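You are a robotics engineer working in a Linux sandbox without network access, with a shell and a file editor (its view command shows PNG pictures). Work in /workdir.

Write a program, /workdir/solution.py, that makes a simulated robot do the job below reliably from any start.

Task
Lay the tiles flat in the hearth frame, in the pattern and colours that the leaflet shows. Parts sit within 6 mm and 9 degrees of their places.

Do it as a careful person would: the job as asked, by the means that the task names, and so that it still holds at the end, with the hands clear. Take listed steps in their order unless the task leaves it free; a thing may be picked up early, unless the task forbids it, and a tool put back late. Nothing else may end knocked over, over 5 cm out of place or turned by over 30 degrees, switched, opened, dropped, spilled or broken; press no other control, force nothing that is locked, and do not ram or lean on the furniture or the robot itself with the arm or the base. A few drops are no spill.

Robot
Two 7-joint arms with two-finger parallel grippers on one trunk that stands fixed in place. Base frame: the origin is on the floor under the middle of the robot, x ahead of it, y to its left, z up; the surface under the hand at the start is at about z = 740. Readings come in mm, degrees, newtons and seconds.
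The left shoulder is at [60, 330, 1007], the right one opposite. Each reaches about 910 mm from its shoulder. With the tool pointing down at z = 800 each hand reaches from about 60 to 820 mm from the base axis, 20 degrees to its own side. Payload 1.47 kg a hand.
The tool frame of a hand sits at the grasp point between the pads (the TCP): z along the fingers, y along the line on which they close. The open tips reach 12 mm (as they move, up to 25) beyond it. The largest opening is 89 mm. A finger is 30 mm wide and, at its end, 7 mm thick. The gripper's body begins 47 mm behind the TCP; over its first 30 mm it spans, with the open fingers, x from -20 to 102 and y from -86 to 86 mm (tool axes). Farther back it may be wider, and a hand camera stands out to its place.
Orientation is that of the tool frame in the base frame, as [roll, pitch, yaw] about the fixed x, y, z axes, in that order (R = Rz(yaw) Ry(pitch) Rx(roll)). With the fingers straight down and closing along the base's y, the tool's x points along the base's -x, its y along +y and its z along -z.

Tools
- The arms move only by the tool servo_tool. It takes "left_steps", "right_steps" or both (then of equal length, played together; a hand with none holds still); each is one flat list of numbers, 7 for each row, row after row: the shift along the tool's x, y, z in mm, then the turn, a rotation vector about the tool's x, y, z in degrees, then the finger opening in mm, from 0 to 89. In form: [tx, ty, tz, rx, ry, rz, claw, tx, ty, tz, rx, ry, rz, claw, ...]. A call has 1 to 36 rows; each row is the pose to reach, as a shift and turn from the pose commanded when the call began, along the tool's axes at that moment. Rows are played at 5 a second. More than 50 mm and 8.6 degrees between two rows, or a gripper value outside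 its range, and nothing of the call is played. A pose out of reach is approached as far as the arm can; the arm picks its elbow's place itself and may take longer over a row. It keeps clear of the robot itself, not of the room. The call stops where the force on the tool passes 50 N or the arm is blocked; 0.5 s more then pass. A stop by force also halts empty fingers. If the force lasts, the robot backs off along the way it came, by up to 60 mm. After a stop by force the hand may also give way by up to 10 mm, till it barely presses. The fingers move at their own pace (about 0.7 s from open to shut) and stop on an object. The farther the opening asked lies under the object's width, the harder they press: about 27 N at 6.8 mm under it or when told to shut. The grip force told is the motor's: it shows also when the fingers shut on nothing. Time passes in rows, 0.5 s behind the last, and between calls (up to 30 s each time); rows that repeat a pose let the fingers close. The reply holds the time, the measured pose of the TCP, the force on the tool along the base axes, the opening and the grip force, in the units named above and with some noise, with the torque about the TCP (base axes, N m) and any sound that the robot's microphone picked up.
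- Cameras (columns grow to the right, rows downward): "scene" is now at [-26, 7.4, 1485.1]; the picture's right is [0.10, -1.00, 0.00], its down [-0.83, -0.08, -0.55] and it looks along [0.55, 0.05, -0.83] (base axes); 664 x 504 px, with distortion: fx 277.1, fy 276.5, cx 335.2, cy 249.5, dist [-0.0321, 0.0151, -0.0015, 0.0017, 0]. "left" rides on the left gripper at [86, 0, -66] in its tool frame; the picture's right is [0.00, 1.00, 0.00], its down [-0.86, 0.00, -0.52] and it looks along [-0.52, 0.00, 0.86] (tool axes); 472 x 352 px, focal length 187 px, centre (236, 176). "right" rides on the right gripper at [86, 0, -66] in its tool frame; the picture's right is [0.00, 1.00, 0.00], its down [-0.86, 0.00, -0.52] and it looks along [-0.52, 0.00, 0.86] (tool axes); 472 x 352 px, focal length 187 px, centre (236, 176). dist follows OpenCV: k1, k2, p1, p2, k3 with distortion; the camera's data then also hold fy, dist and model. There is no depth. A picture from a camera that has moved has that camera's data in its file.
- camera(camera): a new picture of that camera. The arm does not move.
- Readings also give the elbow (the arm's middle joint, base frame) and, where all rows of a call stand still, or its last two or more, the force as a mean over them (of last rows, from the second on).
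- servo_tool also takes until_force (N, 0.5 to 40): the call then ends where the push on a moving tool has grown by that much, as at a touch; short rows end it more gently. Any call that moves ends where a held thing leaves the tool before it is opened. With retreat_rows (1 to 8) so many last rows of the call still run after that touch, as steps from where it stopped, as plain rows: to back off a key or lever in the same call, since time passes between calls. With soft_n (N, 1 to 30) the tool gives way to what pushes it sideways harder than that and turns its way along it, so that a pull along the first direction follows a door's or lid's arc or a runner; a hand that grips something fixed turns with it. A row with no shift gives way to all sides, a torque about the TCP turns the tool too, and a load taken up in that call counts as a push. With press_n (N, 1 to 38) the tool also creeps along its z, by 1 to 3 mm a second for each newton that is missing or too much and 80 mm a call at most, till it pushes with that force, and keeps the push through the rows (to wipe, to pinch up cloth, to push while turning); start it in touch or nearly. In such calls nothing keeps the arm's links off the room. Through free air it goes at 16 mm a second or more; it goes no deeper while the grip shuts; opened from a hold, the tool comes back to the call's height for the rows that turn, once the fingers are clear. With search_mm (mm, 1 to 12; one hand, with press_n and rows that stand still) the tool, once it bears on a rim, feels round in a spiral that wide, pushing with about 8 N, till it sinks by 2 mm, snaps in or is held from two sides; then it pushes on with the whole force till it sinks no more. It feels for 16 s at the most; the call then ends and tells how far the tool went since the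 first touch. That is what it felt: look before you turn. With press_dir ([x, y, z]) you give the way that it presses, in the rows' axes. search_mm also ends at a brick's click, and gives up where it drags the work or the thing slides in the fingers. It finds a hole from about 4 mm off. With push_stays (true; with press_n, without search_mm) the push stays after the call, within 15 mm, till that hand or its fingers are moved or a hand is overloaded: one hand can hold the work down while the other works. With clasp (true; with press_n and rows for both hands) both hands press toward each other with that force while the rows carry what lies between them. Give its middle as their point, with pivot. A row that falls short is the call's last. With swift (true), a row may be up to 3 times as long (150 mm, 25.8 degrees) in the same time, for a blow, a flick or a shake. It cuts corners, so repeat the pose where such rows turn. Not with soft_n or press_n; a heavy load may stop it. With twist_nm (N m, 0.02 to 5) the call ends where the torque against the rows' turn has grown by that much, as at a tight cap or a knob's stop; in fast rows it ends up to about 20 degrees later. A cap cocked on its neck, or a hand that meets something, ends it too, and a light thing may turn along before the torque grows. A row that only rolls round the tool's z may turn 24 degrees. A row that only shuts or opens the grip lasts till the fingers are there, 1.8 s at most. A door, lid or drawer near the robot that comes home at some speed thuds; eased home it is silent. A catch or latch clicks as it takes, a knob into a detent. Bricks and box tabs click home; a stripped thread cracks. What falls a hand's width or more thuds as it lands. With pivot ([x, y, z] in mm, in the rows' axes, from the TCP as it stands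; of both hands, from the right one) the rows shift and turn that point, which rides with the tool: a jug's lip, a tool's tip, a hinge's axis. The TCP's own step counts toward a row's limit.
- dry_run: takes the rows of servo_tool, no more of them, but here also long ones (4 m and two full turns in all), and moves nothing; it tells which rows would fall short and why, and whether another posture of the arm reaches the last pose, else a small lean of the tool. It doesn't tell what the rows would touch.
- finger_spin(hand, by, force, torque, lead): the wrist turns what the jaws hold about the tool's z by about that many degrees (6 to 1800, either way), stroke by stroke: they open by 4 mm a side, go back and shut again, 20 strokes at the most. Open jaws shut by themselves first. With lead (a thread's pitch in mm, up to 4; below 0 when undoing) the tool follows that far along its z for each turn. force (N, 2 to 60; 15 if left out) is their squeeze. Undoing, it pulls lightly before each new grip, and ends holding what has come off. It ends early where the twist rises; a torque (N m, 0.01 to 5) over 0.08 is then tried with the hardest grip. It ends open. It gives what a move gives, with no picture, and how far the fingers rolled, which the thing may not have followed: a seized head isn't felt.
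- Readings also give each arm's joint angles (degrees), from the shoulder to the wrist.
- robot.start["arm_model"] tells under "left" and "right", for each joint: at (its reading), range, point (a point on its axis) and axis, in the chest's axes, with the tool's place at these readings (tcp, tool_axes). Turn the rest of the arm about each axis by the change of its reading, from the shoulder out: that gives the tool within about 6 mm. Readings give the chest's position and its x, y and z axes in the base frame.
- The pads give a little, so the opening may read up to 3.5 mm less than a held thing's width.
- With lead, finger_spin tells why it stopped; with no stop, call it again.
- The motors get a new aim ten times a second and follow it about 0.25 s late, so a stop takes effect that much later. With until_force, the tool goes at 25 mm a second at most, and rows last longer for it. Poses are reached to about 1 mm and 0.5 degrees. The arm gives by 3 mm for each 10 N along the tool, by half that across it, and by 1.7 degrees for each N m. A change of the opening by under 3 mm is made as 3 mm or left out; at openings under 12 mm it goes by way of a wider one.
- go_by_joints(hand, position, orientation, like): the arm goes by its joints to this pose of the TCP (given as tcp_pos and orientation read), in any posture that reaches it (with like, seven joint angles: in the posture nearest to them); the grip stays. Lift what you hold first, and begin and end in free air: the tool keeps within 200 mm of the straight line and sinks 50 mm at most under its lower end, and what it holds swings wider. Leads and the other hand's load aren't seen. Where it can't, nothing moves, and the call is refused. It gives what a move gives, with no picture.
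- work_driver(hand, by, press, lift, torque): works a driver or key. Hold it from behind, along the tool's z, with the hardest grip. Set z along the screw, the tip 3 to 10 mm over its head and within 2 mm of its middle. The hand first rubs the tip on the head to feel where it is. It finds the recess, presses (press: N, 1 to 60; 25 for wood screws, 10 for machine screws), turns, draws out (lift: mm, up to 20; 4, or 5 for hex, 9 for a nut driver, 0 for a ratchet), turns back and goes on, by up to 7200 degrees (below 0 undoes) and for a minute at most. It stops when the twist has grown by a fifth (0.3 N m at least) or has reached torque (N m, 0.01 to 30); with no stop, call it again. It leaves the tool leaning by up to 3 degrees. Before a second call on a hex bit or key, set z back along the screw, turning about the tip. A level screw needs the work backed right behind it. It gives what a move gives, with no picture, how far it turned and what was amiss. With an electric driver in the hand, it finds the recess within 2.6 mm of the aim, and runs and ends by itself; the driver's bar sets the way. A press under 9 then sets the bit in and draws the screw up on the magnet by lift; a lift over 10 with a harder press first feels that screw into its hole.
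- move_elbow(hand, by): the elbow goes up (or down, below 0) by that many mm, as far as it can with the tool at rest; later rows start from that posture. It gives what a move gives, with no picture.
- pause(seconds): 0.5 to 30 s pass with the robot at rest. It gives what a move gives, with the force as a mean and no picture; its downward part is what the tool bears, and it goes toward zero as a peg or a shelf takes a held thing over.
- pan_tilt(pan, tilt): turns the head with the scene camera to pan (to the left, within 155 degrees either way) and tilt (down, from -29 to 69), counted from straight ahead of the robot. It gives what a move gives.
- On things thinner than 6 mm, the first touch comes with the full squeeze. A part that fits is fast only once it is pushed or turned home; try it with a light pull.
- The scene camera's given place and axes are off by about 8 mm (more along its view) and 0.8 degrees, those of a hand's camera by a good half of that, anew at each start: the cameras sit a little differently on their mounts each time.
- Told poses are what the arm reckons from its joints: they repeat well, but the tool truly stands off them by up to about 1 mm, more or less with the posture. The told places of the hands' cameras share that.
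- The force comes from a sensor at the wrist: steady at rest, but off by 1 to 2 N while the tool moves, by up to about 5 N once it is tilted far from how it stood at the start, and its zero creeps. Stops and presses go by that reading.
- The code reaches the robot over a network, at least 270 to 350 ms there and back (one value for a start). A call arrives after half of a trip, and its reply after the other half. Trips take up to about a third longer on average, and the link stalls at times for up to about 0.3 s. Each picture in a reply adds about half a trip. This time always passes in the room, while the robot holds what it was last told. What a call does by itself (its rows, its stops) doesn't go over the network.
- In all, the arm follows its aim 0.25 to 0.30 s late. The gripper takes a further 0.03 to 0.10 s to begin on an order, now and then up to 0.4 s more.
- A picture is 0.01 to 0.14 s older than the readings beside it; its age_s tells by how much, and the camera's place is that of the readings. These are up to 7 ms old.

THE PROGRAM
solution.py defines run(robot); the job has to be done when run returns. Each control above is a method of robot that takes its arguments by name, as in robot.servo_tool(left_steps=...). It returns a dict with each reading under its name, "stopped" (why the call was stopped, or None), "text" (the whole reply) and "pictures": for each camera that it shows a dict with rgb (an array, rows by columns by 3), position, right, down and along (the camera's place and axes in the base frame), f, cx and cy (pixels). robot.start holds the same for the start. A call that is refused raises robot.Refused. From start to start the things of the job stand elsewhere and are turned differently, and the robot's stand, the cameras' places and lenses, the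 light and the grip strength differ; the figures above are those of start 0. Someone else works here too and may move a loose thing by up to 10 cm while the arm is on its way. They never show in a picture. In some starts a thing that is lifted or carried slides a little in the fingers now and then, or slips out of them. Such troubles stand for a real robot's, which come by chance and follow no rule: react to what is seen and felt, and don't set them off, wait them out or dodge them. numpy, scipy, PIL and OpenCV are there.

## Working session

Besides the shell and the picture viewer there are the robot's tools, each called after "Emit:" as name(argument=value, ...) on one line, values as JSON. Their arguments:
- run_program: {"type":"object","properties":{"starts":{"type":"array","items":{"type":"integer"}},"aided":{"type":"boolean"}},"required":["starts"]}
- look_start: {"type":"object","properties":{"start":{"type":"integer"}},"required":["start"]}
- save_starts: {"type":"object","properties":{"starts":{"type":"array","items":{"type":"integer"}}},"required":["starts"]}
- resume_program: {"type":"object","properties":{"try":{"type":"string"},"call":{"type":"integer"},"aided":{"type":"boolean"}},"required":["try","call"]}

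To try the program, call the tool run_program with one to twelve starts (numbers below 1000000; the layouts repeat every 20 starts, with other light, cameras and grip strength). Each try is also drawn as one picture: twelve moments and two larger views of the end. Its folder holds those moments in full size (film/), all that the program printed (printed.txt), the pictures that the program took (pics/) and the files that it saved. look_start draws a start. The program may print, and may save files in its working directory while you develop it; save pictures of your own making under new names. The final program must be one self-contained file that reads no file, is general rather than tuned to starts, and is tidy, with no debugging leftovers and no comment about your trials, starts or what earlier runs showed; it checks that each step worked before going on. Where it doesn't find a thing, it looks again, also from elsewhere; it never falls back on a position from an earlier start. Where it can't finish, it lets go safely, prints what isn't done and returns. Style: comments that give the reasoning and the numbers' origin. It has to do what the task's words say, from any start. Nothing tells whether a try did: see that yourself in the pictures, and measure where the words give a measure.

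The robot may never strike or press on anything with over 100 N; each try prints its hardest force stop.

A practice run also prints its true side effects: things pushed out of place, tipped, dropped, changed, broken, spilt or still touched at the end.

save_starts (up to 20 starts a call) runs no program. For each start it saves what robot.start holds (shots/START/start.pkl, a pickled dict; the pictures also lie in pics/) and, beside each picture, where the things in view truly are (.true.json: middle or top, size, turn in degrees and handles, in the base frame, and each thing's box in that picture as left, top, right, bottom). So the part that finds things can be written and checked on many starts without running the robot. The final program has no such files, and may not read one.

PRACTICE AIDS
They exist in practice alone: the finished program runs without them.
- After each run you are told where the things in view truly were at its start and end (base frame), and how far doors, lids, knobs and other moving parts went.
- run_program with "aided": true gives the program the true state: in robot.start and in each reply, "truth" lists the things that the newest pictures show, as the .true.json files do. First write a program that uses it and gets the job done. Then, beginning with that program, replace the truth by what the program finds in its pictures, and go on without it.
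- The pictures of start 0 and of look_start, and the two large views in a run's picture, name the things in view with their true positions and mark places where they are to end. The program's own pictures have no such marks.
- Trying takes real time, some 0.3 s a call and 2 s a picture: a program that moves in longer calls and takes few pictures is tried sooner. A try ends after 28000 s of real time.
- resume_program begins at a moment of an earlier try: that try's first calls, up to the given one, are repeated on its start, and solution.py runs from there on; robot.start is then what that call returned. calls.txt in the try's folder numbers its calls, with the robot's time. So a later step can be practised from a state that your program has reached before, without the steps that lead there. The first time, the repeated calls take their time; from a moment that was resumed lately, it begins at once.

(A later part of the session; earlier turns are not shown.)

Emit:
run_program(starts=[0], aided=true)

```text
start 0: the program ran to its end; ended at 513 s after 336 calls; force stops 0; side effects: none; picture: runs/005_start0/film.png
truly, at the start (base frame, mm): square tile middle [349.0, -93.0, 758.0], turned -5.0 degrees; oblong tile middle [533.0, 209.0, 758.0], turned -110.0 degrees; triangle tile middle [463.0, -164.0, 758.0], turned -85.0 degrees; square tile middle [348.0, -240.0, 758.0], turned 121.0 degrees; oblong tile middle [465.0, 175.0, 758.0], turned -85.0 degrees; triangle tile middle [463.0, -239.0, 758.0], turned -92.0 degrees; square tile middle [535.0, -163.0, 758.0], turned -85.0 degrees; oblong tile middle [618.0, 269.0, 756.0], turned -80.0 degrees; triangle tile middle [639.0, -170.0, 758.0], turned 171.0 degrees; square tile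 middle [350.0, -172.0, 758.0], turned -129.0 degrees; oblong tile middle [652.0, 151.0, 758.0], turned 61.0 degrees; triangle tile middle [608.0, -239.0, 758.0], turned -94.0 degrees; centre tile middle [650.0, -60.0, 758.0], turned -90.0 degrees; hearth frame middle [490.0, -10.0, 761.0], turned -90.0 degrees; folded orange t-shirt middle [551.0, -458.0, 769.0], turned -89.0 degrees; tiling board middle [625.0, -10.0, 746.0], turned -90.0 degrees
truly, at the end (base frame, mm): square tile middle [415.0, -15.0, 776.0], turned -3.0 degrees; oblong tile middle [552.0, -10.0, 774.0], turned -90.0 degrees; triangle tile middle [501.0, 5.0, 771.0], turned -36.0 degrees; square tile middle [552.0, -71.0, 771.0], turned 91.0 degrees; oblong tile middle [491.0, 51.0, 771.0], turned -180.0 degrees; triangle tile middle [509.0, -46.0, 772.0], turned -178.0 degrees; square tile middle [553.0, -161.0, 758.0], turned -84.0 degrees; oblong tile middle [465.0, -16.0, 771.0], turned -91.0 degrees; triangle tile middle [463.0, -31.0, 784.0], turned 172.0 degrees; square tile middle [347.0, -174.0, 758.0], turned -129.0 degrees; oblong tile middle [491.0, -73.0, 778.0], turned 0.0 degrees; triangle tile middle [512.0, -16.0, 771.0], turned -86.0 degrees; centre tile middle [483.0, -3.0, 784.0], turned -52.0 degrees; orange t-shirt middle [508.0, 437.0, 788.0], its own corners (two of the hem, then the upper outer ends) [[516.0, 343.0, 747.0], [489.0, 447.0, 746.0], [637.0, 356.0, 756.0], [448.0, 367.0, 745.0]], the middle of its top edge [540.0, 547.0, 749.0], 12% lying open; laundry tote middle [530.0, 445.0, 782.0], turned -90.0 degrees; folded orange t-shirt middle [551.0, -458.0, 769.0], turned -89.0 degrees
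] 135.0 -> [488.3 -10.6 829.9] [-179.8, 0.3, 134.9] F [0.0, 0.0, -0.9] gap 55.6 27.0 q [-110.7, -26.6, 144.5, 111.3, 19.9, 48.4, -111.7]  497.4 []
SHORT time: 499.3
left_tcp_pos: [331.5, 431.9, 998.5]
left_orientation: [-179.9, 0.1, -70.1]
left_wrist_force: [0.6, 0.1, 0.0]
left_mean force: [0.41, 0.14, 0.26]
left_ft_torque: [-0.02, 0.08, -0.01]
left_finger_gap: 88.8
left_gripper_force: 0.1
left_joint angles: [-52.0, -41.8, 24.6, 143.9, 16.6, 75.7, -107.4]
left_elbow: [-21.1, 191.2, 1257.0]
right_tcp_pos: [488.0, -6.9, 812.0]
right_orientation: [-179.5, -0.2, 135.1]
right_wrist_force: [-3.2, 2.7, 13.9]
right_mean force: [-3.28, 2.46, 13.13]
right_ft_torque: [-0.24, 0.39, -0.11]
right_finger_gap: 55.6
right_gripper_force: 26.8
right_joint angles: [-111.5, -29.2, 145.5, 110.7, 22.3, 47.4, -113.2]
right_elbow: [154.0, -172.8, 1241.8]
right joints allow a turn about the tool's z of: [310.0, -70.0]
chest position: [-0.2, 0.2, 1006.9]
chest axes: [[1.0, 0.0, 0.0003], [0.0, 1.0, -0.0001], [-0.0003, 0.0001, 1.0]]
head pan, tilt: [5.5, 56.4]
move right [490.  -10.  803.8] 135.0 -> [488.   -6.9 812. ] [-179.5, -0.2, 135.1] F [-3.2, 2.7, 13.9] gap 55.6 26.8 q [-111.5, -29.2, 145.5, 110.7, 22.3, 47.4, -113.2]  499.3 []
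move right [490.  -10.  793.8] 135.1 -> [489.3  -6.  812.4] [179.9, -0.3, 135.2] F [0.1, -0.2, 1.5] gap 55.6 26.8 q [-111.3, -29.1, 145.3, 111.0, 22.8, 46.8, -113.7] stopped in row 3 (right hand): the force on the tool changed by as muc 501.2 []
move right [489.3  -6.  812.4] 135.2 -> [489.1  -6.1 812.4] [180.0, -0.4, 135.1] F [-0.1, 0.0, 0.3] gap 64.0 0.1 q [-111.3, -29.1, 145.3, 111.0, 22.8, 46.8, -113.7]  503.1 []
move right [490. -10. 840.] 135.2 -> [490.1 -10.1 839.8] [-179.7, 0.0, 135.1] F [-0.3, 0.3, 0.2] gap 88.8 0.1 q [-109.6, -26.3, 142.8, 110.3, 20.3, 50.3, -112.3]  504.5 []
   slot [490. -10.] 45 {'name': 'centre tile', 'centre': [483.0, -3.0, 784.0], 'size': [56.0, 56.0, 13.0], 'yaw': -52.0, 'tilt': 0, 'foot_top_z': [778.0, 790.0]}
move right [490. -10. 900.] 135.2 -> [490.  -10.5 899.6] [-180.0, 0.0, 135.1] F [-0.3, 0.1, 0.0] gap 88.8 0.1 q [-108.3, -20.3, 141.0, 107.4, 15.0, 57.4, -108.9]  506.6 []
move right [490. -10. 960.] 135.2 -> [490.5  -9.6 959.4] [179.9, 0.0, 135.1] F [-0.1, -0.2, 0.2] gap 88.8 0.1 q [-106.0, -16.9, 137.9, 101.7, 12.3, 66.0, -107.0]  508.5 []
move right [ 330. -430. 1000.] 69.7 -> [ 329.5 -430.2  999.9] [-179.9, 0.1, 69.6] F [-0.3, 0.2, 0.2] gap 88.8 0.0 q [-145.2, 53.0, 140.3, 142.4, -30.9, 84.2, -57.9]  512.2 []
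```

```bash
cd /workdir; grep -e '^move' -e '====' -e slot runs/005_start0/printed.txt | cut -c1-260 | head -95
```

```text
move right [490. -10. 960.] 126.7 -> [490.3  -9.1 959.5] [-179.6, 20.0, 126.9] F [0.2, 0.2, 1.4] gap 88.8 0.0 q [16.7, 17.6, 32.1, 99.6, -30.3, 72.5, -67.8]  12.0 []
move right [539.9 -12.9 860. ] 176.7 -> [540.5 -12.9 859.3] [-180.0, -0.2, 176.5] F [-0.2, 0.1, 0.0] gap 88.8 0.0 q [-0.5, 33.2, 40.8, 98.6, -24.9, 57.7, -127.1]  15.1 []
move right [495.7 -29.2 930. ] 106.7 -> [496.4 -28.8 929.4] [-179.8, 9.8, 106.5] F [0.4, 0.4, 0.4] gap 88.8 0.0 q [10.8, 18.6, 31.2, 101.8, -19.9, 67.8, -56.9]  18.6 []
move right [449.9 -39.9 860. ] 36.7 -> [449.8 -39.5 859.3] [-179.9, 0.2, 36.7] F [-0.2, 0.4, 0.3] gap 88.8 0.0 q [13.1, 12.3, 24.3, 121.9, -6.6, 47.3, 4.8]  22.1 []
move right [473.3   1.  930. ] -33.3 -> [473.6   1.4 929.7] [179.7, 10.3, -33.5] F [-0.6, 0.7, -0.3] gap 88.8 0.1 q [19.3, 16.9, 17.6, 102.3, 4.9, 65.5, 67.6]  25.6 []
move right [501.5  38.7 860. ] -103.3 -> [501.8  39.3 859.1] [179.9, 0.0, -103.4] F [-0.3, 0.2, 0.3] gap 88.8 0.1 q [35.4, 26.6, 5.2, 99.7, -2.7, 53.8, 145.0]  29.1 []
move right [490. -10. 830.] 126.7 -> [490.   -9.6 829.6] [-179.8, 0.1, 126.5] F [-0.3, 0.4, 0.2] gap 0.0 21.9 q [-4.2, 30.7, 45.6, 110.2, -28.1, 51.0, -70.8]  37.2 []
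move right [490. -10. 800.] 126.7 -> [489.7  -9.7 799.7] [-179.8, 0.1, 126.5] F [-0.4, 0.3, 0.4] gap 0.0 21.3 q [-2.4, 33.8, 43.0, 110.9, -31.0, 47.7, -68.9]  38.5 []
move right [490. -10. 770.] 126.7 -> [490.   -9.4 789.4] [-179.8, 0.1, 126.4] F [-0.3, 0.0, 0.9] gap 0.0 21.7 q [-1.7, 34.9, 42.1, 110.9, -32.0, 46.6, -68.3] stopped in row 7 (right hand): the force on the tool changed by as muc 41.1 []
move right [490. -10. 830.] 126.4 -> [490.2 -10.3 829.9] [179.8, -0.2, 126.5] F [-0.2, 0.1, 0.5] gap 88.8 0.1 q [-4.5, 30.3, 45.5, 110.8, -27.7, 50.2, -71.2]  42.6 []
move right [490. -10. 960.] 126.4 -> [489.7 -10.5 960.1] [179.8, -0.2, 126.5] F [-0.1, 0.4, 0.2] gap 88.8 0.1 q [-9.2, 19.3, 52.3, 102.0, -16.4, 66.6, -78.5]  44.4 []
move right [ 330. -430. 1000.] 69.7 -> [ 331.4 -431.7  998.3] [-179.9, -0.4, 70.1] F [-0.2, 0.5, 0.2] gap 88.8 0.1 q [-39.6, -38.9, 14.9, 144.3, 10.1, 74.0, -100.8]  48.1 []
move left [490. -10. 960.] -128.3 -> [486.6 -12.6 961.4] [-180.0, 19.8, -128.7] F [-0.1, 0.2, 0.2] gap 88.8 0.1 q [18.3, 19.6, 33.1, 96.9, -31.4, 73.4, -67.5]  52.1 []
move left [540.   -8.5 860. ] -178.3 -> [539.9  -8.6 860.5] [180.0, 0.4, -178.4] F [0.0, 0.5, 0.2] gap 88.8 0.1 q [1.3, 35.7, 42.1, 95.5, -27.4, 59.2, -126.0]  55.2 []
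move left [496.3   9.  930. ] -108.3 -> [496.    8.7 930.9] [-179.7, 10.1, -108.4] F [0.3, 0.1, -0.1] gap 88.8 0.0 q [12.6, 20.8, 32.0, 99.1, -21.7, 68.7, -56.2]  58.7 []
move left [450.8  21.  860. ] -38.3 -> [450.9  21.2 860. ] [-179.9, -0.1, -38.4] F [0.2, 0.1, -0.1] gap 88.8 0.1 q [14.8, 14.2, 24.6, 119.5, -8.1, 47.8, 5.7]  62.2 []
move left [473.  -20.5 930. ] 31.7 -> [473.  -20.9 930.4] [-180.0, 9.7, 31.6] F [0.3, 0.2, 0.0] gap 88.8 0.0 q [21.6, 18.8, 17.4, 99.6, 4.0, 65.8, 68.1]  65.7 []
move left [500.1 -59.  860. ] 101.7 -> [500.  -59.3 860.3] [179.8, -0.2, 101.5] F [0.2, 0.2, 0.2] gap 88.8 0.1 q [38.1, 28.6, 4.1, 96.2, -2.7, 55.3, 144.8]  69.2 []
move left [490. -10. 830.] -128.3 -> [490.3  -9.9 829.9] [-179.7, 0.2, -128.3] F [0.2, 0.1, 0.0] gap 0.0 18.4 q [-1.8, 32.7, 45.5, 107.6, -29.7, 51.8, -70.2]  77.4 []
move left [490. -10. 800.] -128.3 -> [490.6 -10.1 800. ] [-179.7, 0.2, -128.3] F [0.2, 0.3, 0.0] gap 0.0 18.2 q [0.0, 35.7, 43.0, 108.2, -32.4, 48.6, -68.6]  78.6 []
move left [490. -10. 770.] -128.3 -> [490.8  -9.8 789.5] [-179.7, 0.2, -128.3] F [0.4, 0.3, 0.6] gap 0.0 17.9 q [0.6, 36.8, 42.1, 108.3, -33.3, 47.5, -68.0] stopped in row 8 (left hand): the force on the tool changed by as much 81.4 []
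move left [490. -10. 830.] -128.3 -> [489.7 -10.2 830.3] [179.7, 0.0, -128.3] F [0.3, 0.3, 0.1] gap 88.8 0.0 q [-1.4, 33.0, 45.2, 106.9, -29.1, 52.6, -70.7]  82.8 []
===== square tile {'name': 'square tile', 'centre': [349.0, -93.0, 758.0], 'size': [39.0, 39.0, 13.0], 'yaw': -5.0, 'tilt': 0, 'foot_top_z': [752.0, 765.0]} left 265.0 270
move left [490. -10. 860.] -95.0 -> [489.8  -9.7 860.3] [179.8, -0.1, -95.1] F [0.6, 0.2, -0.1] gap 88.8 0.0 q [2.2, 27.4, 40.9, 106.4, -21.5, 54.3, -42.3]  84.9 []
move left [351.6 -63.1 850. ] -95.0 -> [351.1 -62.7 850.1] [179.8, -0.1, -95.1] F [0.7, 0.3, -0.1] gap 88.8 0.0 q [8.6, 18.0, 46.8, 121.5, -17.5, 47.4, -29.2]  87.1 []
move left [349. -93. 805.] -95.0 -> [348.8 -92.3 804.7] [179.8, -0.1, -95.1] F [0.5, 0.1, 0.0] gap 50.8 0.0 q [16.4, 27.7, 41.4, 117.3, -25.8, 44.2, -21.7]  89.4 []
move left [349.  -93.  783.2] -95.0 -> [348.6 -92.6 783.7] [179.8, -0.1, -95.1] F [0.0, 0.0, 0.2] gap 50.8 0.1 q [18.0, 30.2, 39.3, 117.5, -28.2, 41.8, -20.1]  91.9 []
move left [349.  -93.  783.2] -95.0 -> [348.5 -92.6 783.8] [179.8, -0.1, -95.1] F [-0.2, 0.2, 0.4] gap 39.2 25.8 q [18.0, 30.2, 39.3, 117.5, -28.2, 41.9, -20.1]  93.6 []
move left [349. -93. 830.] -95.0 -> [348.4 -92.6 829.8] [179.8, -0.1, -95.1] F [0.3, 0.3, -0.6] gap 39.2 26.7 q [15.0, 24.7, 43.4, 116.8, -22.7, 47.1, -23.7]  95.7 []
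move left [490. -10. 830.] -95.0 -> [482.5 -14.6 829.7] [179.7, -0.2, -95.2] F [0.4, 0.1, 0.0] gap 0.0 20.8 q [3.4, 30.2, 40.0, 108.2, -24.3, 50.6, -39.8] stopped in row 5 (left hand): the held thing left the tool; the comman 97.9 []
move left [551.5  51.5 830. ] -90.0 -> [551.4  51.9 829.9] [179.8, -0.1, -89.9] F [0.1, -0.1, 0.1] gap 0.0 20.7 q [-1.9, 32.5, 36.3, 103.2, -23.6, 52.2, -45.0]  99.8 []
move left [551.5  51.5 806.2] -90.0 -> [551.4  51.8 806.2] [179.8, -0.1, -89.9] F [0.4, 0.1, 0.1] gap 0.0 20.9 q [-1.0, 34.8, 34.9, 103.8, -25.3, 49.5, -44.0]  101.7 []
move left [551.5  51.5 796.2] -90.0 -> [551.4  51.4 795.9] [179.8, -0.1, -89.9] F [0.1, 0.2, 0.0] gap 0.0 21.4 q [-0.5, 35.9, 34.2, 103.9, -26.0, 48.3, -43.5]  104.2 []
move left [551.5  51.5 796.2] -90.0 -> [551.5  51.5 796.2] [179.9, -0.1, -89.9] F [0.4, 0.1, -0.1] gap 47.2 0.0 q [-0.5, 35.9, 34.2, 103.9, -26.0, 48.3, -43.5]  106.5 []
move left [551.5  51.5 840. ] -90.0 -> [551.   51.7 840.5] [180.0, -0.1, -90.0] F [0.5, 0.1, -0.4] gap 88.4 0.0 q [-2.1, 31.3, 36.6, 103.0, -22.7, 53.2, -45.6]  108.1 []
   slot [551.5  51.5] 0 {'name': 'square tile', 'centre': [424.0, -42.0, 775.0], 'size': [39.0, 39.0, 13.0], 'yaw': -7.0, 'tilt': 10, 'foot_top_z': [765.0, 785.0]}
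move left [551.5  51.5 960. ] -90.0 -> [551.4  51.4 960.6] [180.0, -0.1, -90.0] F [0.2, 0.3, 0.1] gap 88.4 0.0 q [-3.7, 23.1, 40.1, 93.8, -15.6, 68.9, -50.2]  110.4 []
move left [ 330.  430. 1000.] -69.7 -> [ 329.1  430.  1000.1] [-179.9, -0.2, -69.9] F [0.8, 0.4, -0.1] gap 88.4 0.0 q [-30.2, -38.5, 7.7, 144.5, 5.2, 73.7, -95.6]  114.0 []
move right [490. -10. 960.] 126.7 -> [489.6  -9.4 960.6] [-180.0, 0.3, 126.7] F [-0.4, 0.3, 0.3] gap 88.8 0.1 q [-10.7, 20.7, 54.8, 101.3, -18.5, 67.6, -77.1]  117.7 []
===== square tile {'name': 'square tile', 'centre': [348.0, -240.0, 758.0], 'size': [39.0, 39.0, 13.0], 'yaw': 121.0, 'tilt': 0, 'foot_top_z': [752.0, 765.0]} right 121.0 90
move right [490. -10. 860.] 121.0 -> [489.3  -9.8 859.6] [-180.0, 0.2, 121.2] F [-0.4, 0.5, 0.2] gap 88.8 0.1 q [-6.2, 27.7, 48.2, 109.4, -25.5, 54.2, -67.1]  119.3 []
move right [ 363.5 -265.7  850. ] 121.0 -> [ 363.3 -265.2  850. ] [-180.0, 0.1, 121.2] F [-0.2, 0.4, 0.0] gap 88.8 0.0 q [-25.2, -25.4, 39.4, 157.6, 22.6, 44.8, -126.2]  122.4 []
move right [ 348. -240.  805.] 121.0 -> [ 348.  -240.2  805.9] [-180.0, 0.1, 121.2] F [-0.3, 0.3, 0.0] gap 50.8 0.0 q [-23.3, -18.6, 45.2, 161.6, 23.7, 34.0, -120.8]  124.7 []
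move right [ 348.  -240.   783.2] 121.0 -> [ 348.6 -240.   783.8] [-180.0, 0.1, 121.2] F [-0.2, 0.4, 0.0] gap 50.8 0.1 q [-26.1, -12.4, 47.9, 162.4, 20.0, 27.4, -118.0]  127.2 []
move right [ 348.  -240.   783.2] 121.0 -> [ 348.4 -240.2  783.7] [-180.0, 0.1, 121.2] F [-0.3, 0.5, 0.0] gap 39.2 27.4 q [-26.0, -12.4, 47.9, 162.4, 20.0, 27.4, -118.0]  128.8 []
move right [ 348. -240.  830.] 121.0 -> [ 348.5 -239.9  830.7] [-180.0, 0.1, 121.2] F [0.0, 0.3, -0.1] gap 39.2 26.9 q [-22.7, -24.6, 43.8, 160.1, 25.8, 41.1, -122.8]  130.9 []
move right [490. -10. 830.] 121.0 -> [489.9 -10.  829.5] [-180.0, 0.2, 121.2] F [0.0, 0.4, -0.4] gap 38.8 26.7 q [-6.1, 31.5, 47.8, 110.4, -30.0, 51.3, -64.2]  134.0 []
move right [551.5 -71.5 830. ] 90.0 -> [551.6 -71.5 829.9] [-180.0, 0.1, 90.1] F [-0.1, 0.4, -0.4] gap 38.8 27.0 q [-8.1, 32.5, 41.1, 105.5, -26.7, 52.1, -44.8]  136.1 []
move right [551.5 -71.5 806.2] 90.0 -> [551.3 -71.1 806.4] [180.0, 0.1, 90.2] F [-0.1, 0.4, -0.4] gap 38.8 27.4 q [-6.9, 34.7, 39.4, 106.1, -28.6, 49.5, -43.6]  137.9 []
move right [551.5 -71.5 796.2] 90.0 -> [551.9 -71.4 796.6] [180.0, 0.1, 90.2] F [-0.1, 0.0, 0.6] gap 38.8 27.1 q [-6.4, 35.8, 38.6, 106.1, -29.3, 48.5, -43.2]  140.4 []
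move right [551.5 -71.5 796.2] 90.0 -> [551.8 -71.3 796.6] [180.0, 0.1, 90.2] F [-0.3, 0.4, 0.2] gap 46.8 0.1 q [-6.4, 35.8, 38.6, 106.1, -29.3, 48.5, -43.2]  142.5 []
move right [551.5 -71.5 840. ] 90.0 -> [551.2 -71.7 840.5] [180.0, 0.2, 90.3] F [-0.1, 0.5, 0.2] gap 88.8 0.0 q [-8.2, 31.3, 41.3, 105.1, -25.5, 53.3, -45.6]  144.2 []
   slot [551.5 -71.5] 0 {'name': 'square tile', 'centre': [551.0, -71.0, 771.0], 'size': [39.0, 39.0, 13.0], 'yaw': 90.0, 'tilt': 0, 'foot_top_z': [765.0, 778.0]}
===== square tile {'name': 'square tile', 'centre': [535.0, -163.0, 758.0], 'size': [39.0, 39.0, 13.0], 'yaw': -85.0, 'tilt': 0, 'foot_top_z': [752.0, 765.0]} right 95.0 450
move right [490. -10. 860.] 95.0 -> [489.6  -9.4 860.1] [-180.0, 0.1, 95.1] F [-0.1, 0.4, 0.3] gap 88.8 0.0 q [-4.0, 26.6, 45.6, 109.4, -23.5, 53.7, -42.2]  146.3 []
move right [ 537.6 -192.9  850. ] 95.0 -> [ 537.4 -192.9  850.6] [-180.0, 0.1, 95.0] F [-0.4, 0.2, 0.3] gap 88.8 0.0 q [-27.0, 19.2, 45.3, 119.7, -18.4, 48.1, -65.8]  148.7 []
move right [ 535. -163.  805.] 95.0 -> [ 534.6 -162.7  805.5] [-180.0, 0.1, 95.0] F [-0.2, 0.2, 0.2] gap 50.8 0.1 q [-20.1, 25.9, 41.4, 119.4, -25.0, 43.3, -58.0]  151.0 []
move right [ 535.  -163.   783.2] 95.0 -> [ 534.9 -162.4  783.3] [-180.0, 0.1, 95.0] F [-0.3, 0.3, 0.2] gap 50.8 0.0 q [-18.4, 28.7, 39.1, 119.6, -27.7, 40.8, -56.3]  153.5 []
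move right [ 535.  -163.   783.2] 95.0 -> [ 535.  -162.5  783.5] [-180.0, 0.1, 95.0] F [-0.6, 0.6, 0.2] gap 38.8 26.5 q [-18.4, 28.7, 39.1, 119.6, -27.7, 40.8, -56.2]  155.4 []
move right [ 535. -163.  830.] 95.0 -> [ 534.3 -162.7  830.4] [179.9, 0.1, 95.0] F [-0.4, 0.2, 0.1] gap 0.0 22.1 q [-21.6, 22.7, 43.3, 119.0, -21.7, 46.2, -60.3] stopped in row 4 (right hand): the held thing left the tool; the comma 157.4 []
move right [490. -10. 830.] 95.0 -> [490.1 -10.  830. ] [-180.0, 0.1, 95.0] F [-0.2, 0.1, 0.1] gap 0.0 21.9 q [-1.8, 29.3, 42.6, 110.6, -25.7, 50.0, -40.9]  160.0 []
move right [428.5  51.5 830. ] 90.0 -> [428.6  51.4 830.2] [180.0, 0.1, 89.9] F [-0.5, 0.4, 0.2] gap 0.0 22.3 q [6.8, 28.2, 43.0, 112.0, -25.2, 49.4, -26.6]  161.9 []
move right [428.5  51.5 806.2] 90.0 -> [427.9  50.9 805.9] [180.0, 0.1, 89.9] F [-0.1, 0.1, 0.3] gap 0.0 22.1 q [8.2, 30.7, 41.0, 112.8, -27.5, 46.6, -25.1]  163.8 []
move right [428.5  51.5 796.2] 90.0 -> [428.5  52.  796.5] [180.0, 0.1, 89.9] F [-0.3, 0.0, 0.3] gap 0.0 21.6 q [8.9, 31.9, 40.1, 112.7, -28.5, 45.6, -24.5]  166.3 []
move right [428.5  51.5 796.2] 90.0 -> [428.6  51.9 796.7] [180.0, 0.1, 89.9] F [-0.2, 0.2, 0.4] gap 46.8 0.0 q [8.9, 31.9, 40.2, 112.7, -28.5, 45.6, -24.5]  168.6 []
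move right [428.5  51.5 840. ] 90.0 -> [428.4  51.4 840.4] [180.0, 0.1, 89.9] F [0.0, 0.3, 0.2] gap 88.8 0.0 q [6.5, 27.1, 43.4, 111.7, -23.9, 50.5, -27.5]  170.2 []
   slot [428.5  51.5] 0 {'name': 'square tile', 'centre': [424.0, -42.0, 775.0], 'size': [39.0, 39.0, 13.0], 'yaw': -7.0, 'tilt': 10, 'foot_top_z': [765.0, 785.0]}
===== square tile {'name': 'square tile', 'centre': [350.0, -172.0, 758.0], 'size': [39.0, 39.0, 13.0], 'yaw': -129.0, 'tilt': 0, 'foot_top_z': [752.0, 765.0]} right 141.0 540
move right [490. -10. 860.] 141.0 -> [490.6  -9.9 860.3] [179.9, 0.0, 141.1] F [-0.4, 0.5, 0.3] gap 88.8 0.1 q [-10.4, 30.3, 53.4, 108.9, -29.3, 55.5, -84.7]  173.1 []
move right [ 373.3 -190.9  850. ] 141.0 -> [ 373.6 -190.6  850.2] [179.9, -0.1, 141.1] F [-0.3, 0.3, 0.2] gap 88.8 0.2 q [-30.3, -22.5, 55.5, 151.1, 26.6, 45.2, -137.4]  175.7 []
move right [ 350. -172.  805.] 141.0 -> [ 349.9 -171.9  805.5] [179.9, -0.1, 141.0] F [0.1, 0.4, 0.0] gap 50.8 0.1 q [-31.6, -17.0, 64.2, 155.8, 27.6, 34.9, -132.6]  178.0 []
move right [ 350.  -172.   783.2] 141.0 -> [ 350.5 -172.   783.9] [179.9, -0.1, 141.0] F [-0.4, 0.1, -0.1] gap 50.8 0.2 q [-38.4, -10.0, 70.6, 156.8, 20.6, 28.1, -127.5]  180.5 []
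move right [ 350.  -172.   783.2] 141.0 -> [ 350.6 -172.   784. ] [179.9, 0.0, 141.0] F [-0.4, 0.3, 0.3] gap 39.2 26.9 q [-38.4, -10.1, 70.6, 156.8, 20.6, 28.1, -127.5]  182.4 []
move right [ 350. -172.  830.] 141.0 -> [ 350.2 -172.3  830.3] [179.9, -0.1, 141.1] F [-0.4, 0.2, -0.1] gap 0.0 21.4 q [-27.8, -23.0, 59.3, 154.4, 30.4, 41.9, -135.2] stopped in row 4 (right hand): the held thing left the tool; the comma 184.4 []
move right [490. -10. 830.] 141.1 -> [490.2  -9.7 829.7] [180.0, -0.1, 141.1] F [-0.7, 0.3, 0.2] gap 0.0 22.0 q [-96.7, -34.3, 127.3, 109.8, 34.2, 53.1, -127.3]  187.4 []
move right [428.5 -71.5 830. ] 180.0 -> [428.8 -70.9 829.2] [-180.0, 0.1, -180.0] F [-0.2, 0.2, 0.1] gap 0.0 22.0 q [-88.5, -15.6, 123.1, 131.0, 19.7, 42.0, -159.3]  189.7 []
move right [428.5 -71.5 806.2] 180.0 -> [428.1 -71.3 806. ] [-180.0, 0.1, 179.9] F [-0.4, 0.1, 0.5] gap 0.0 21.6 q [-92.8, -18.8, 127.9, 131.6, 23.8, 38.9, -162.1]  191.6 []
move right [428.5 -71.5 796.2] 180.0 -> [428.7 -71.3 796.7] [179.9, 0.0, -180.0] F [-1.0, 0.3, 2.6] gap 0.0 21.7 q [-94.1, -20.3, 129.5, 131.6, 25.9, 38.0, -163.7]  194.1 []
move right [428.5 -71.5 796.2] 180.0 -> [428.6 -71.7 796.2] [179.8, 0.1, 179.8] F [-0.4, -0.1, 0.2] gap 47.2 0.0 q [-94.1, -20.3, 129.5, 131.8, 26.1, 37.8, -163.7]  196.4 []
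move right [428.5 -71.5 840. ] 180.0 -> [428.7 -71.8 839.6] [179.9, 0.1, 179.8] F [-0.2, 0.4, 0.3] gap 88.4 0.0 q [-87.7, -13.4, 122.1, 130.9, 16.8, 43.0, -157.2]  198.0 []
   slot [428.5 -71.5] 0 {'name': 'square tile', 'centre': [423.0, -14.0, 775.0], 'size': [39.0, 39.0, 13.0], 'yaw': -1.0, 'tilt': 11, 'foot_top_z': [765.0, 785.0]}
move right [428.5 -71.5 960. ] 180.0 -> [428.8 -71.7 959.6] [179.9, 0.1, 179.8] F [-0.1, 0.1, -0.2] gap 88.4 0.1 q [-82.6, 6.6, 119.5, 121.8, -6.5, 61.5, -139.7]  200.3 []
move right [ 330. -430. 1000.] 69.7 -> [ 329.8 -429.6 1000.3] [-179.8, -0.1, 69.6] F [-0.3, 0.2, 0.3] gap 88.4 0.2 q [-146.3, 52.1, 140.9, 142.3, -29.9, 83.7, -58.8]  204.1 []
move left [490. -10. 960.] -128.3 -> [488.  -11.1 961. ] [180.0, 0.0, -128.5] F [0.3, 0.1, 0.3] gap 88.4 0.0 q [0.3, 20.1, 44.4, 98.5, -15.0, 67.6, -79.7]  208.0 []
===== oblong tile {'name': 'oblong tile', 'centre': [533.0, 209.0, 758.0], 'size': [80.0, 39.0, 13.0], 'yaw': -110.0, 'tilt': 0, 'foot_top_z': [752.0, 765.0]} left -110.0 270
move left [490. -10. 860.] -110.0 -> [487.3 -11.5 861. ] [-179.9, 0.1, -110.4] F [0.4, 0.4, -0.1] gap 88.4 0.0 q [5.2, 26.0, 37.7, 106.9, -19.6, 53.6, -58.5]  209.6 []
move left [543.3 237.2 850. ] -110.0 -> [542.8 237.6 849.5] [179.8, -0.2, -110.0] F [0.6, 0.1, -0.1] gap 88.4 0.1 q [-20.6, 15.4, 32.6, 121.0, -11.1, 46.7, -91.2]  212.5 []
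move left [533. 209. 805.] -110.0 -> [532.7 209.2 804.8] [180.0, -0.1, -110.0] F [0.5, 0.3, 0.2] gap 50.4 0.1 q [-16.2, 20.3, 31.1, 123.6, -16.0, 40.0, -84.2]  214.8 []
move left [533.  209.  783.2] -110.0 -> [532.8 209.  783.2] [179.9, -0.1, -109.9] F [0.2, 0.4, -0.2] gap 50.4 0.1 q [-15.0, 23.2, 29.5, 123.7, -18.5, 37.3, -82.5]  217.2 []
move left [533.  209.  783.2] -110.0 -> [532.8 209.  783.4] [180.0, -0.1, -109.9] F [0.2, 0.2, 0.1] gap 39.2 26.9 q [-15.0, 23.2, 29.5, 123.8, -18.5, 37.2, -82.5]  219.1 []
move left [533. 209. 830.] -110.0 -> [532.9 209.1 830. ] [180.0, -0.1, -109.9] F [0.3, 0.3, -0.9] gap 39.2 27.0 q [-17.3, 17.1, 32.6, 122.9, -13.1, 43.4, -86.2]  221.2 []
move left [490. -10. 830.] -110.0 -> [490.5 -10.  830.9] [180.0, -0.1, -110.0] F [0.3, 0.3, -0.7] gap 39.2 26.9 q [6.1, 29.2, 36.0, 107.7, -21.8, 50.1, -57.1]  224.1 []
move left [551.5 -10.  830. ] -90.0 -> [552.4  -9.9 830.2] [179.8, -0.1, -90.0] F [0.6, 0.0, -1.0] gap 39.2 26.6 q [10.7, 36.8, 29.5, 93.8, -20.8, 55.0, -42.6]  225.9 []
move left [551.5 -10.  806.2] -90.0 -> [551.9  -9.9 806.8] [179.8, -0.1, -90.0] F [0.4, 0.2, -0.8] gap 39.2 26.3 q [11.2, 38.8, 28.5, 94.7, -22.0, 52.3, -41.9]  227.8 []
move left [551.5 -10.  796.2] -90.0 -> [551.6  -9.8 796.3] [179.8, -0.1, -90.0] F [0.4, 0.3, -0.8] gap 39.2 26.8 q [11.5, 39.8, 28.1, 94.9, -22.5, 51.2, -41.6]  230.3 []
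```

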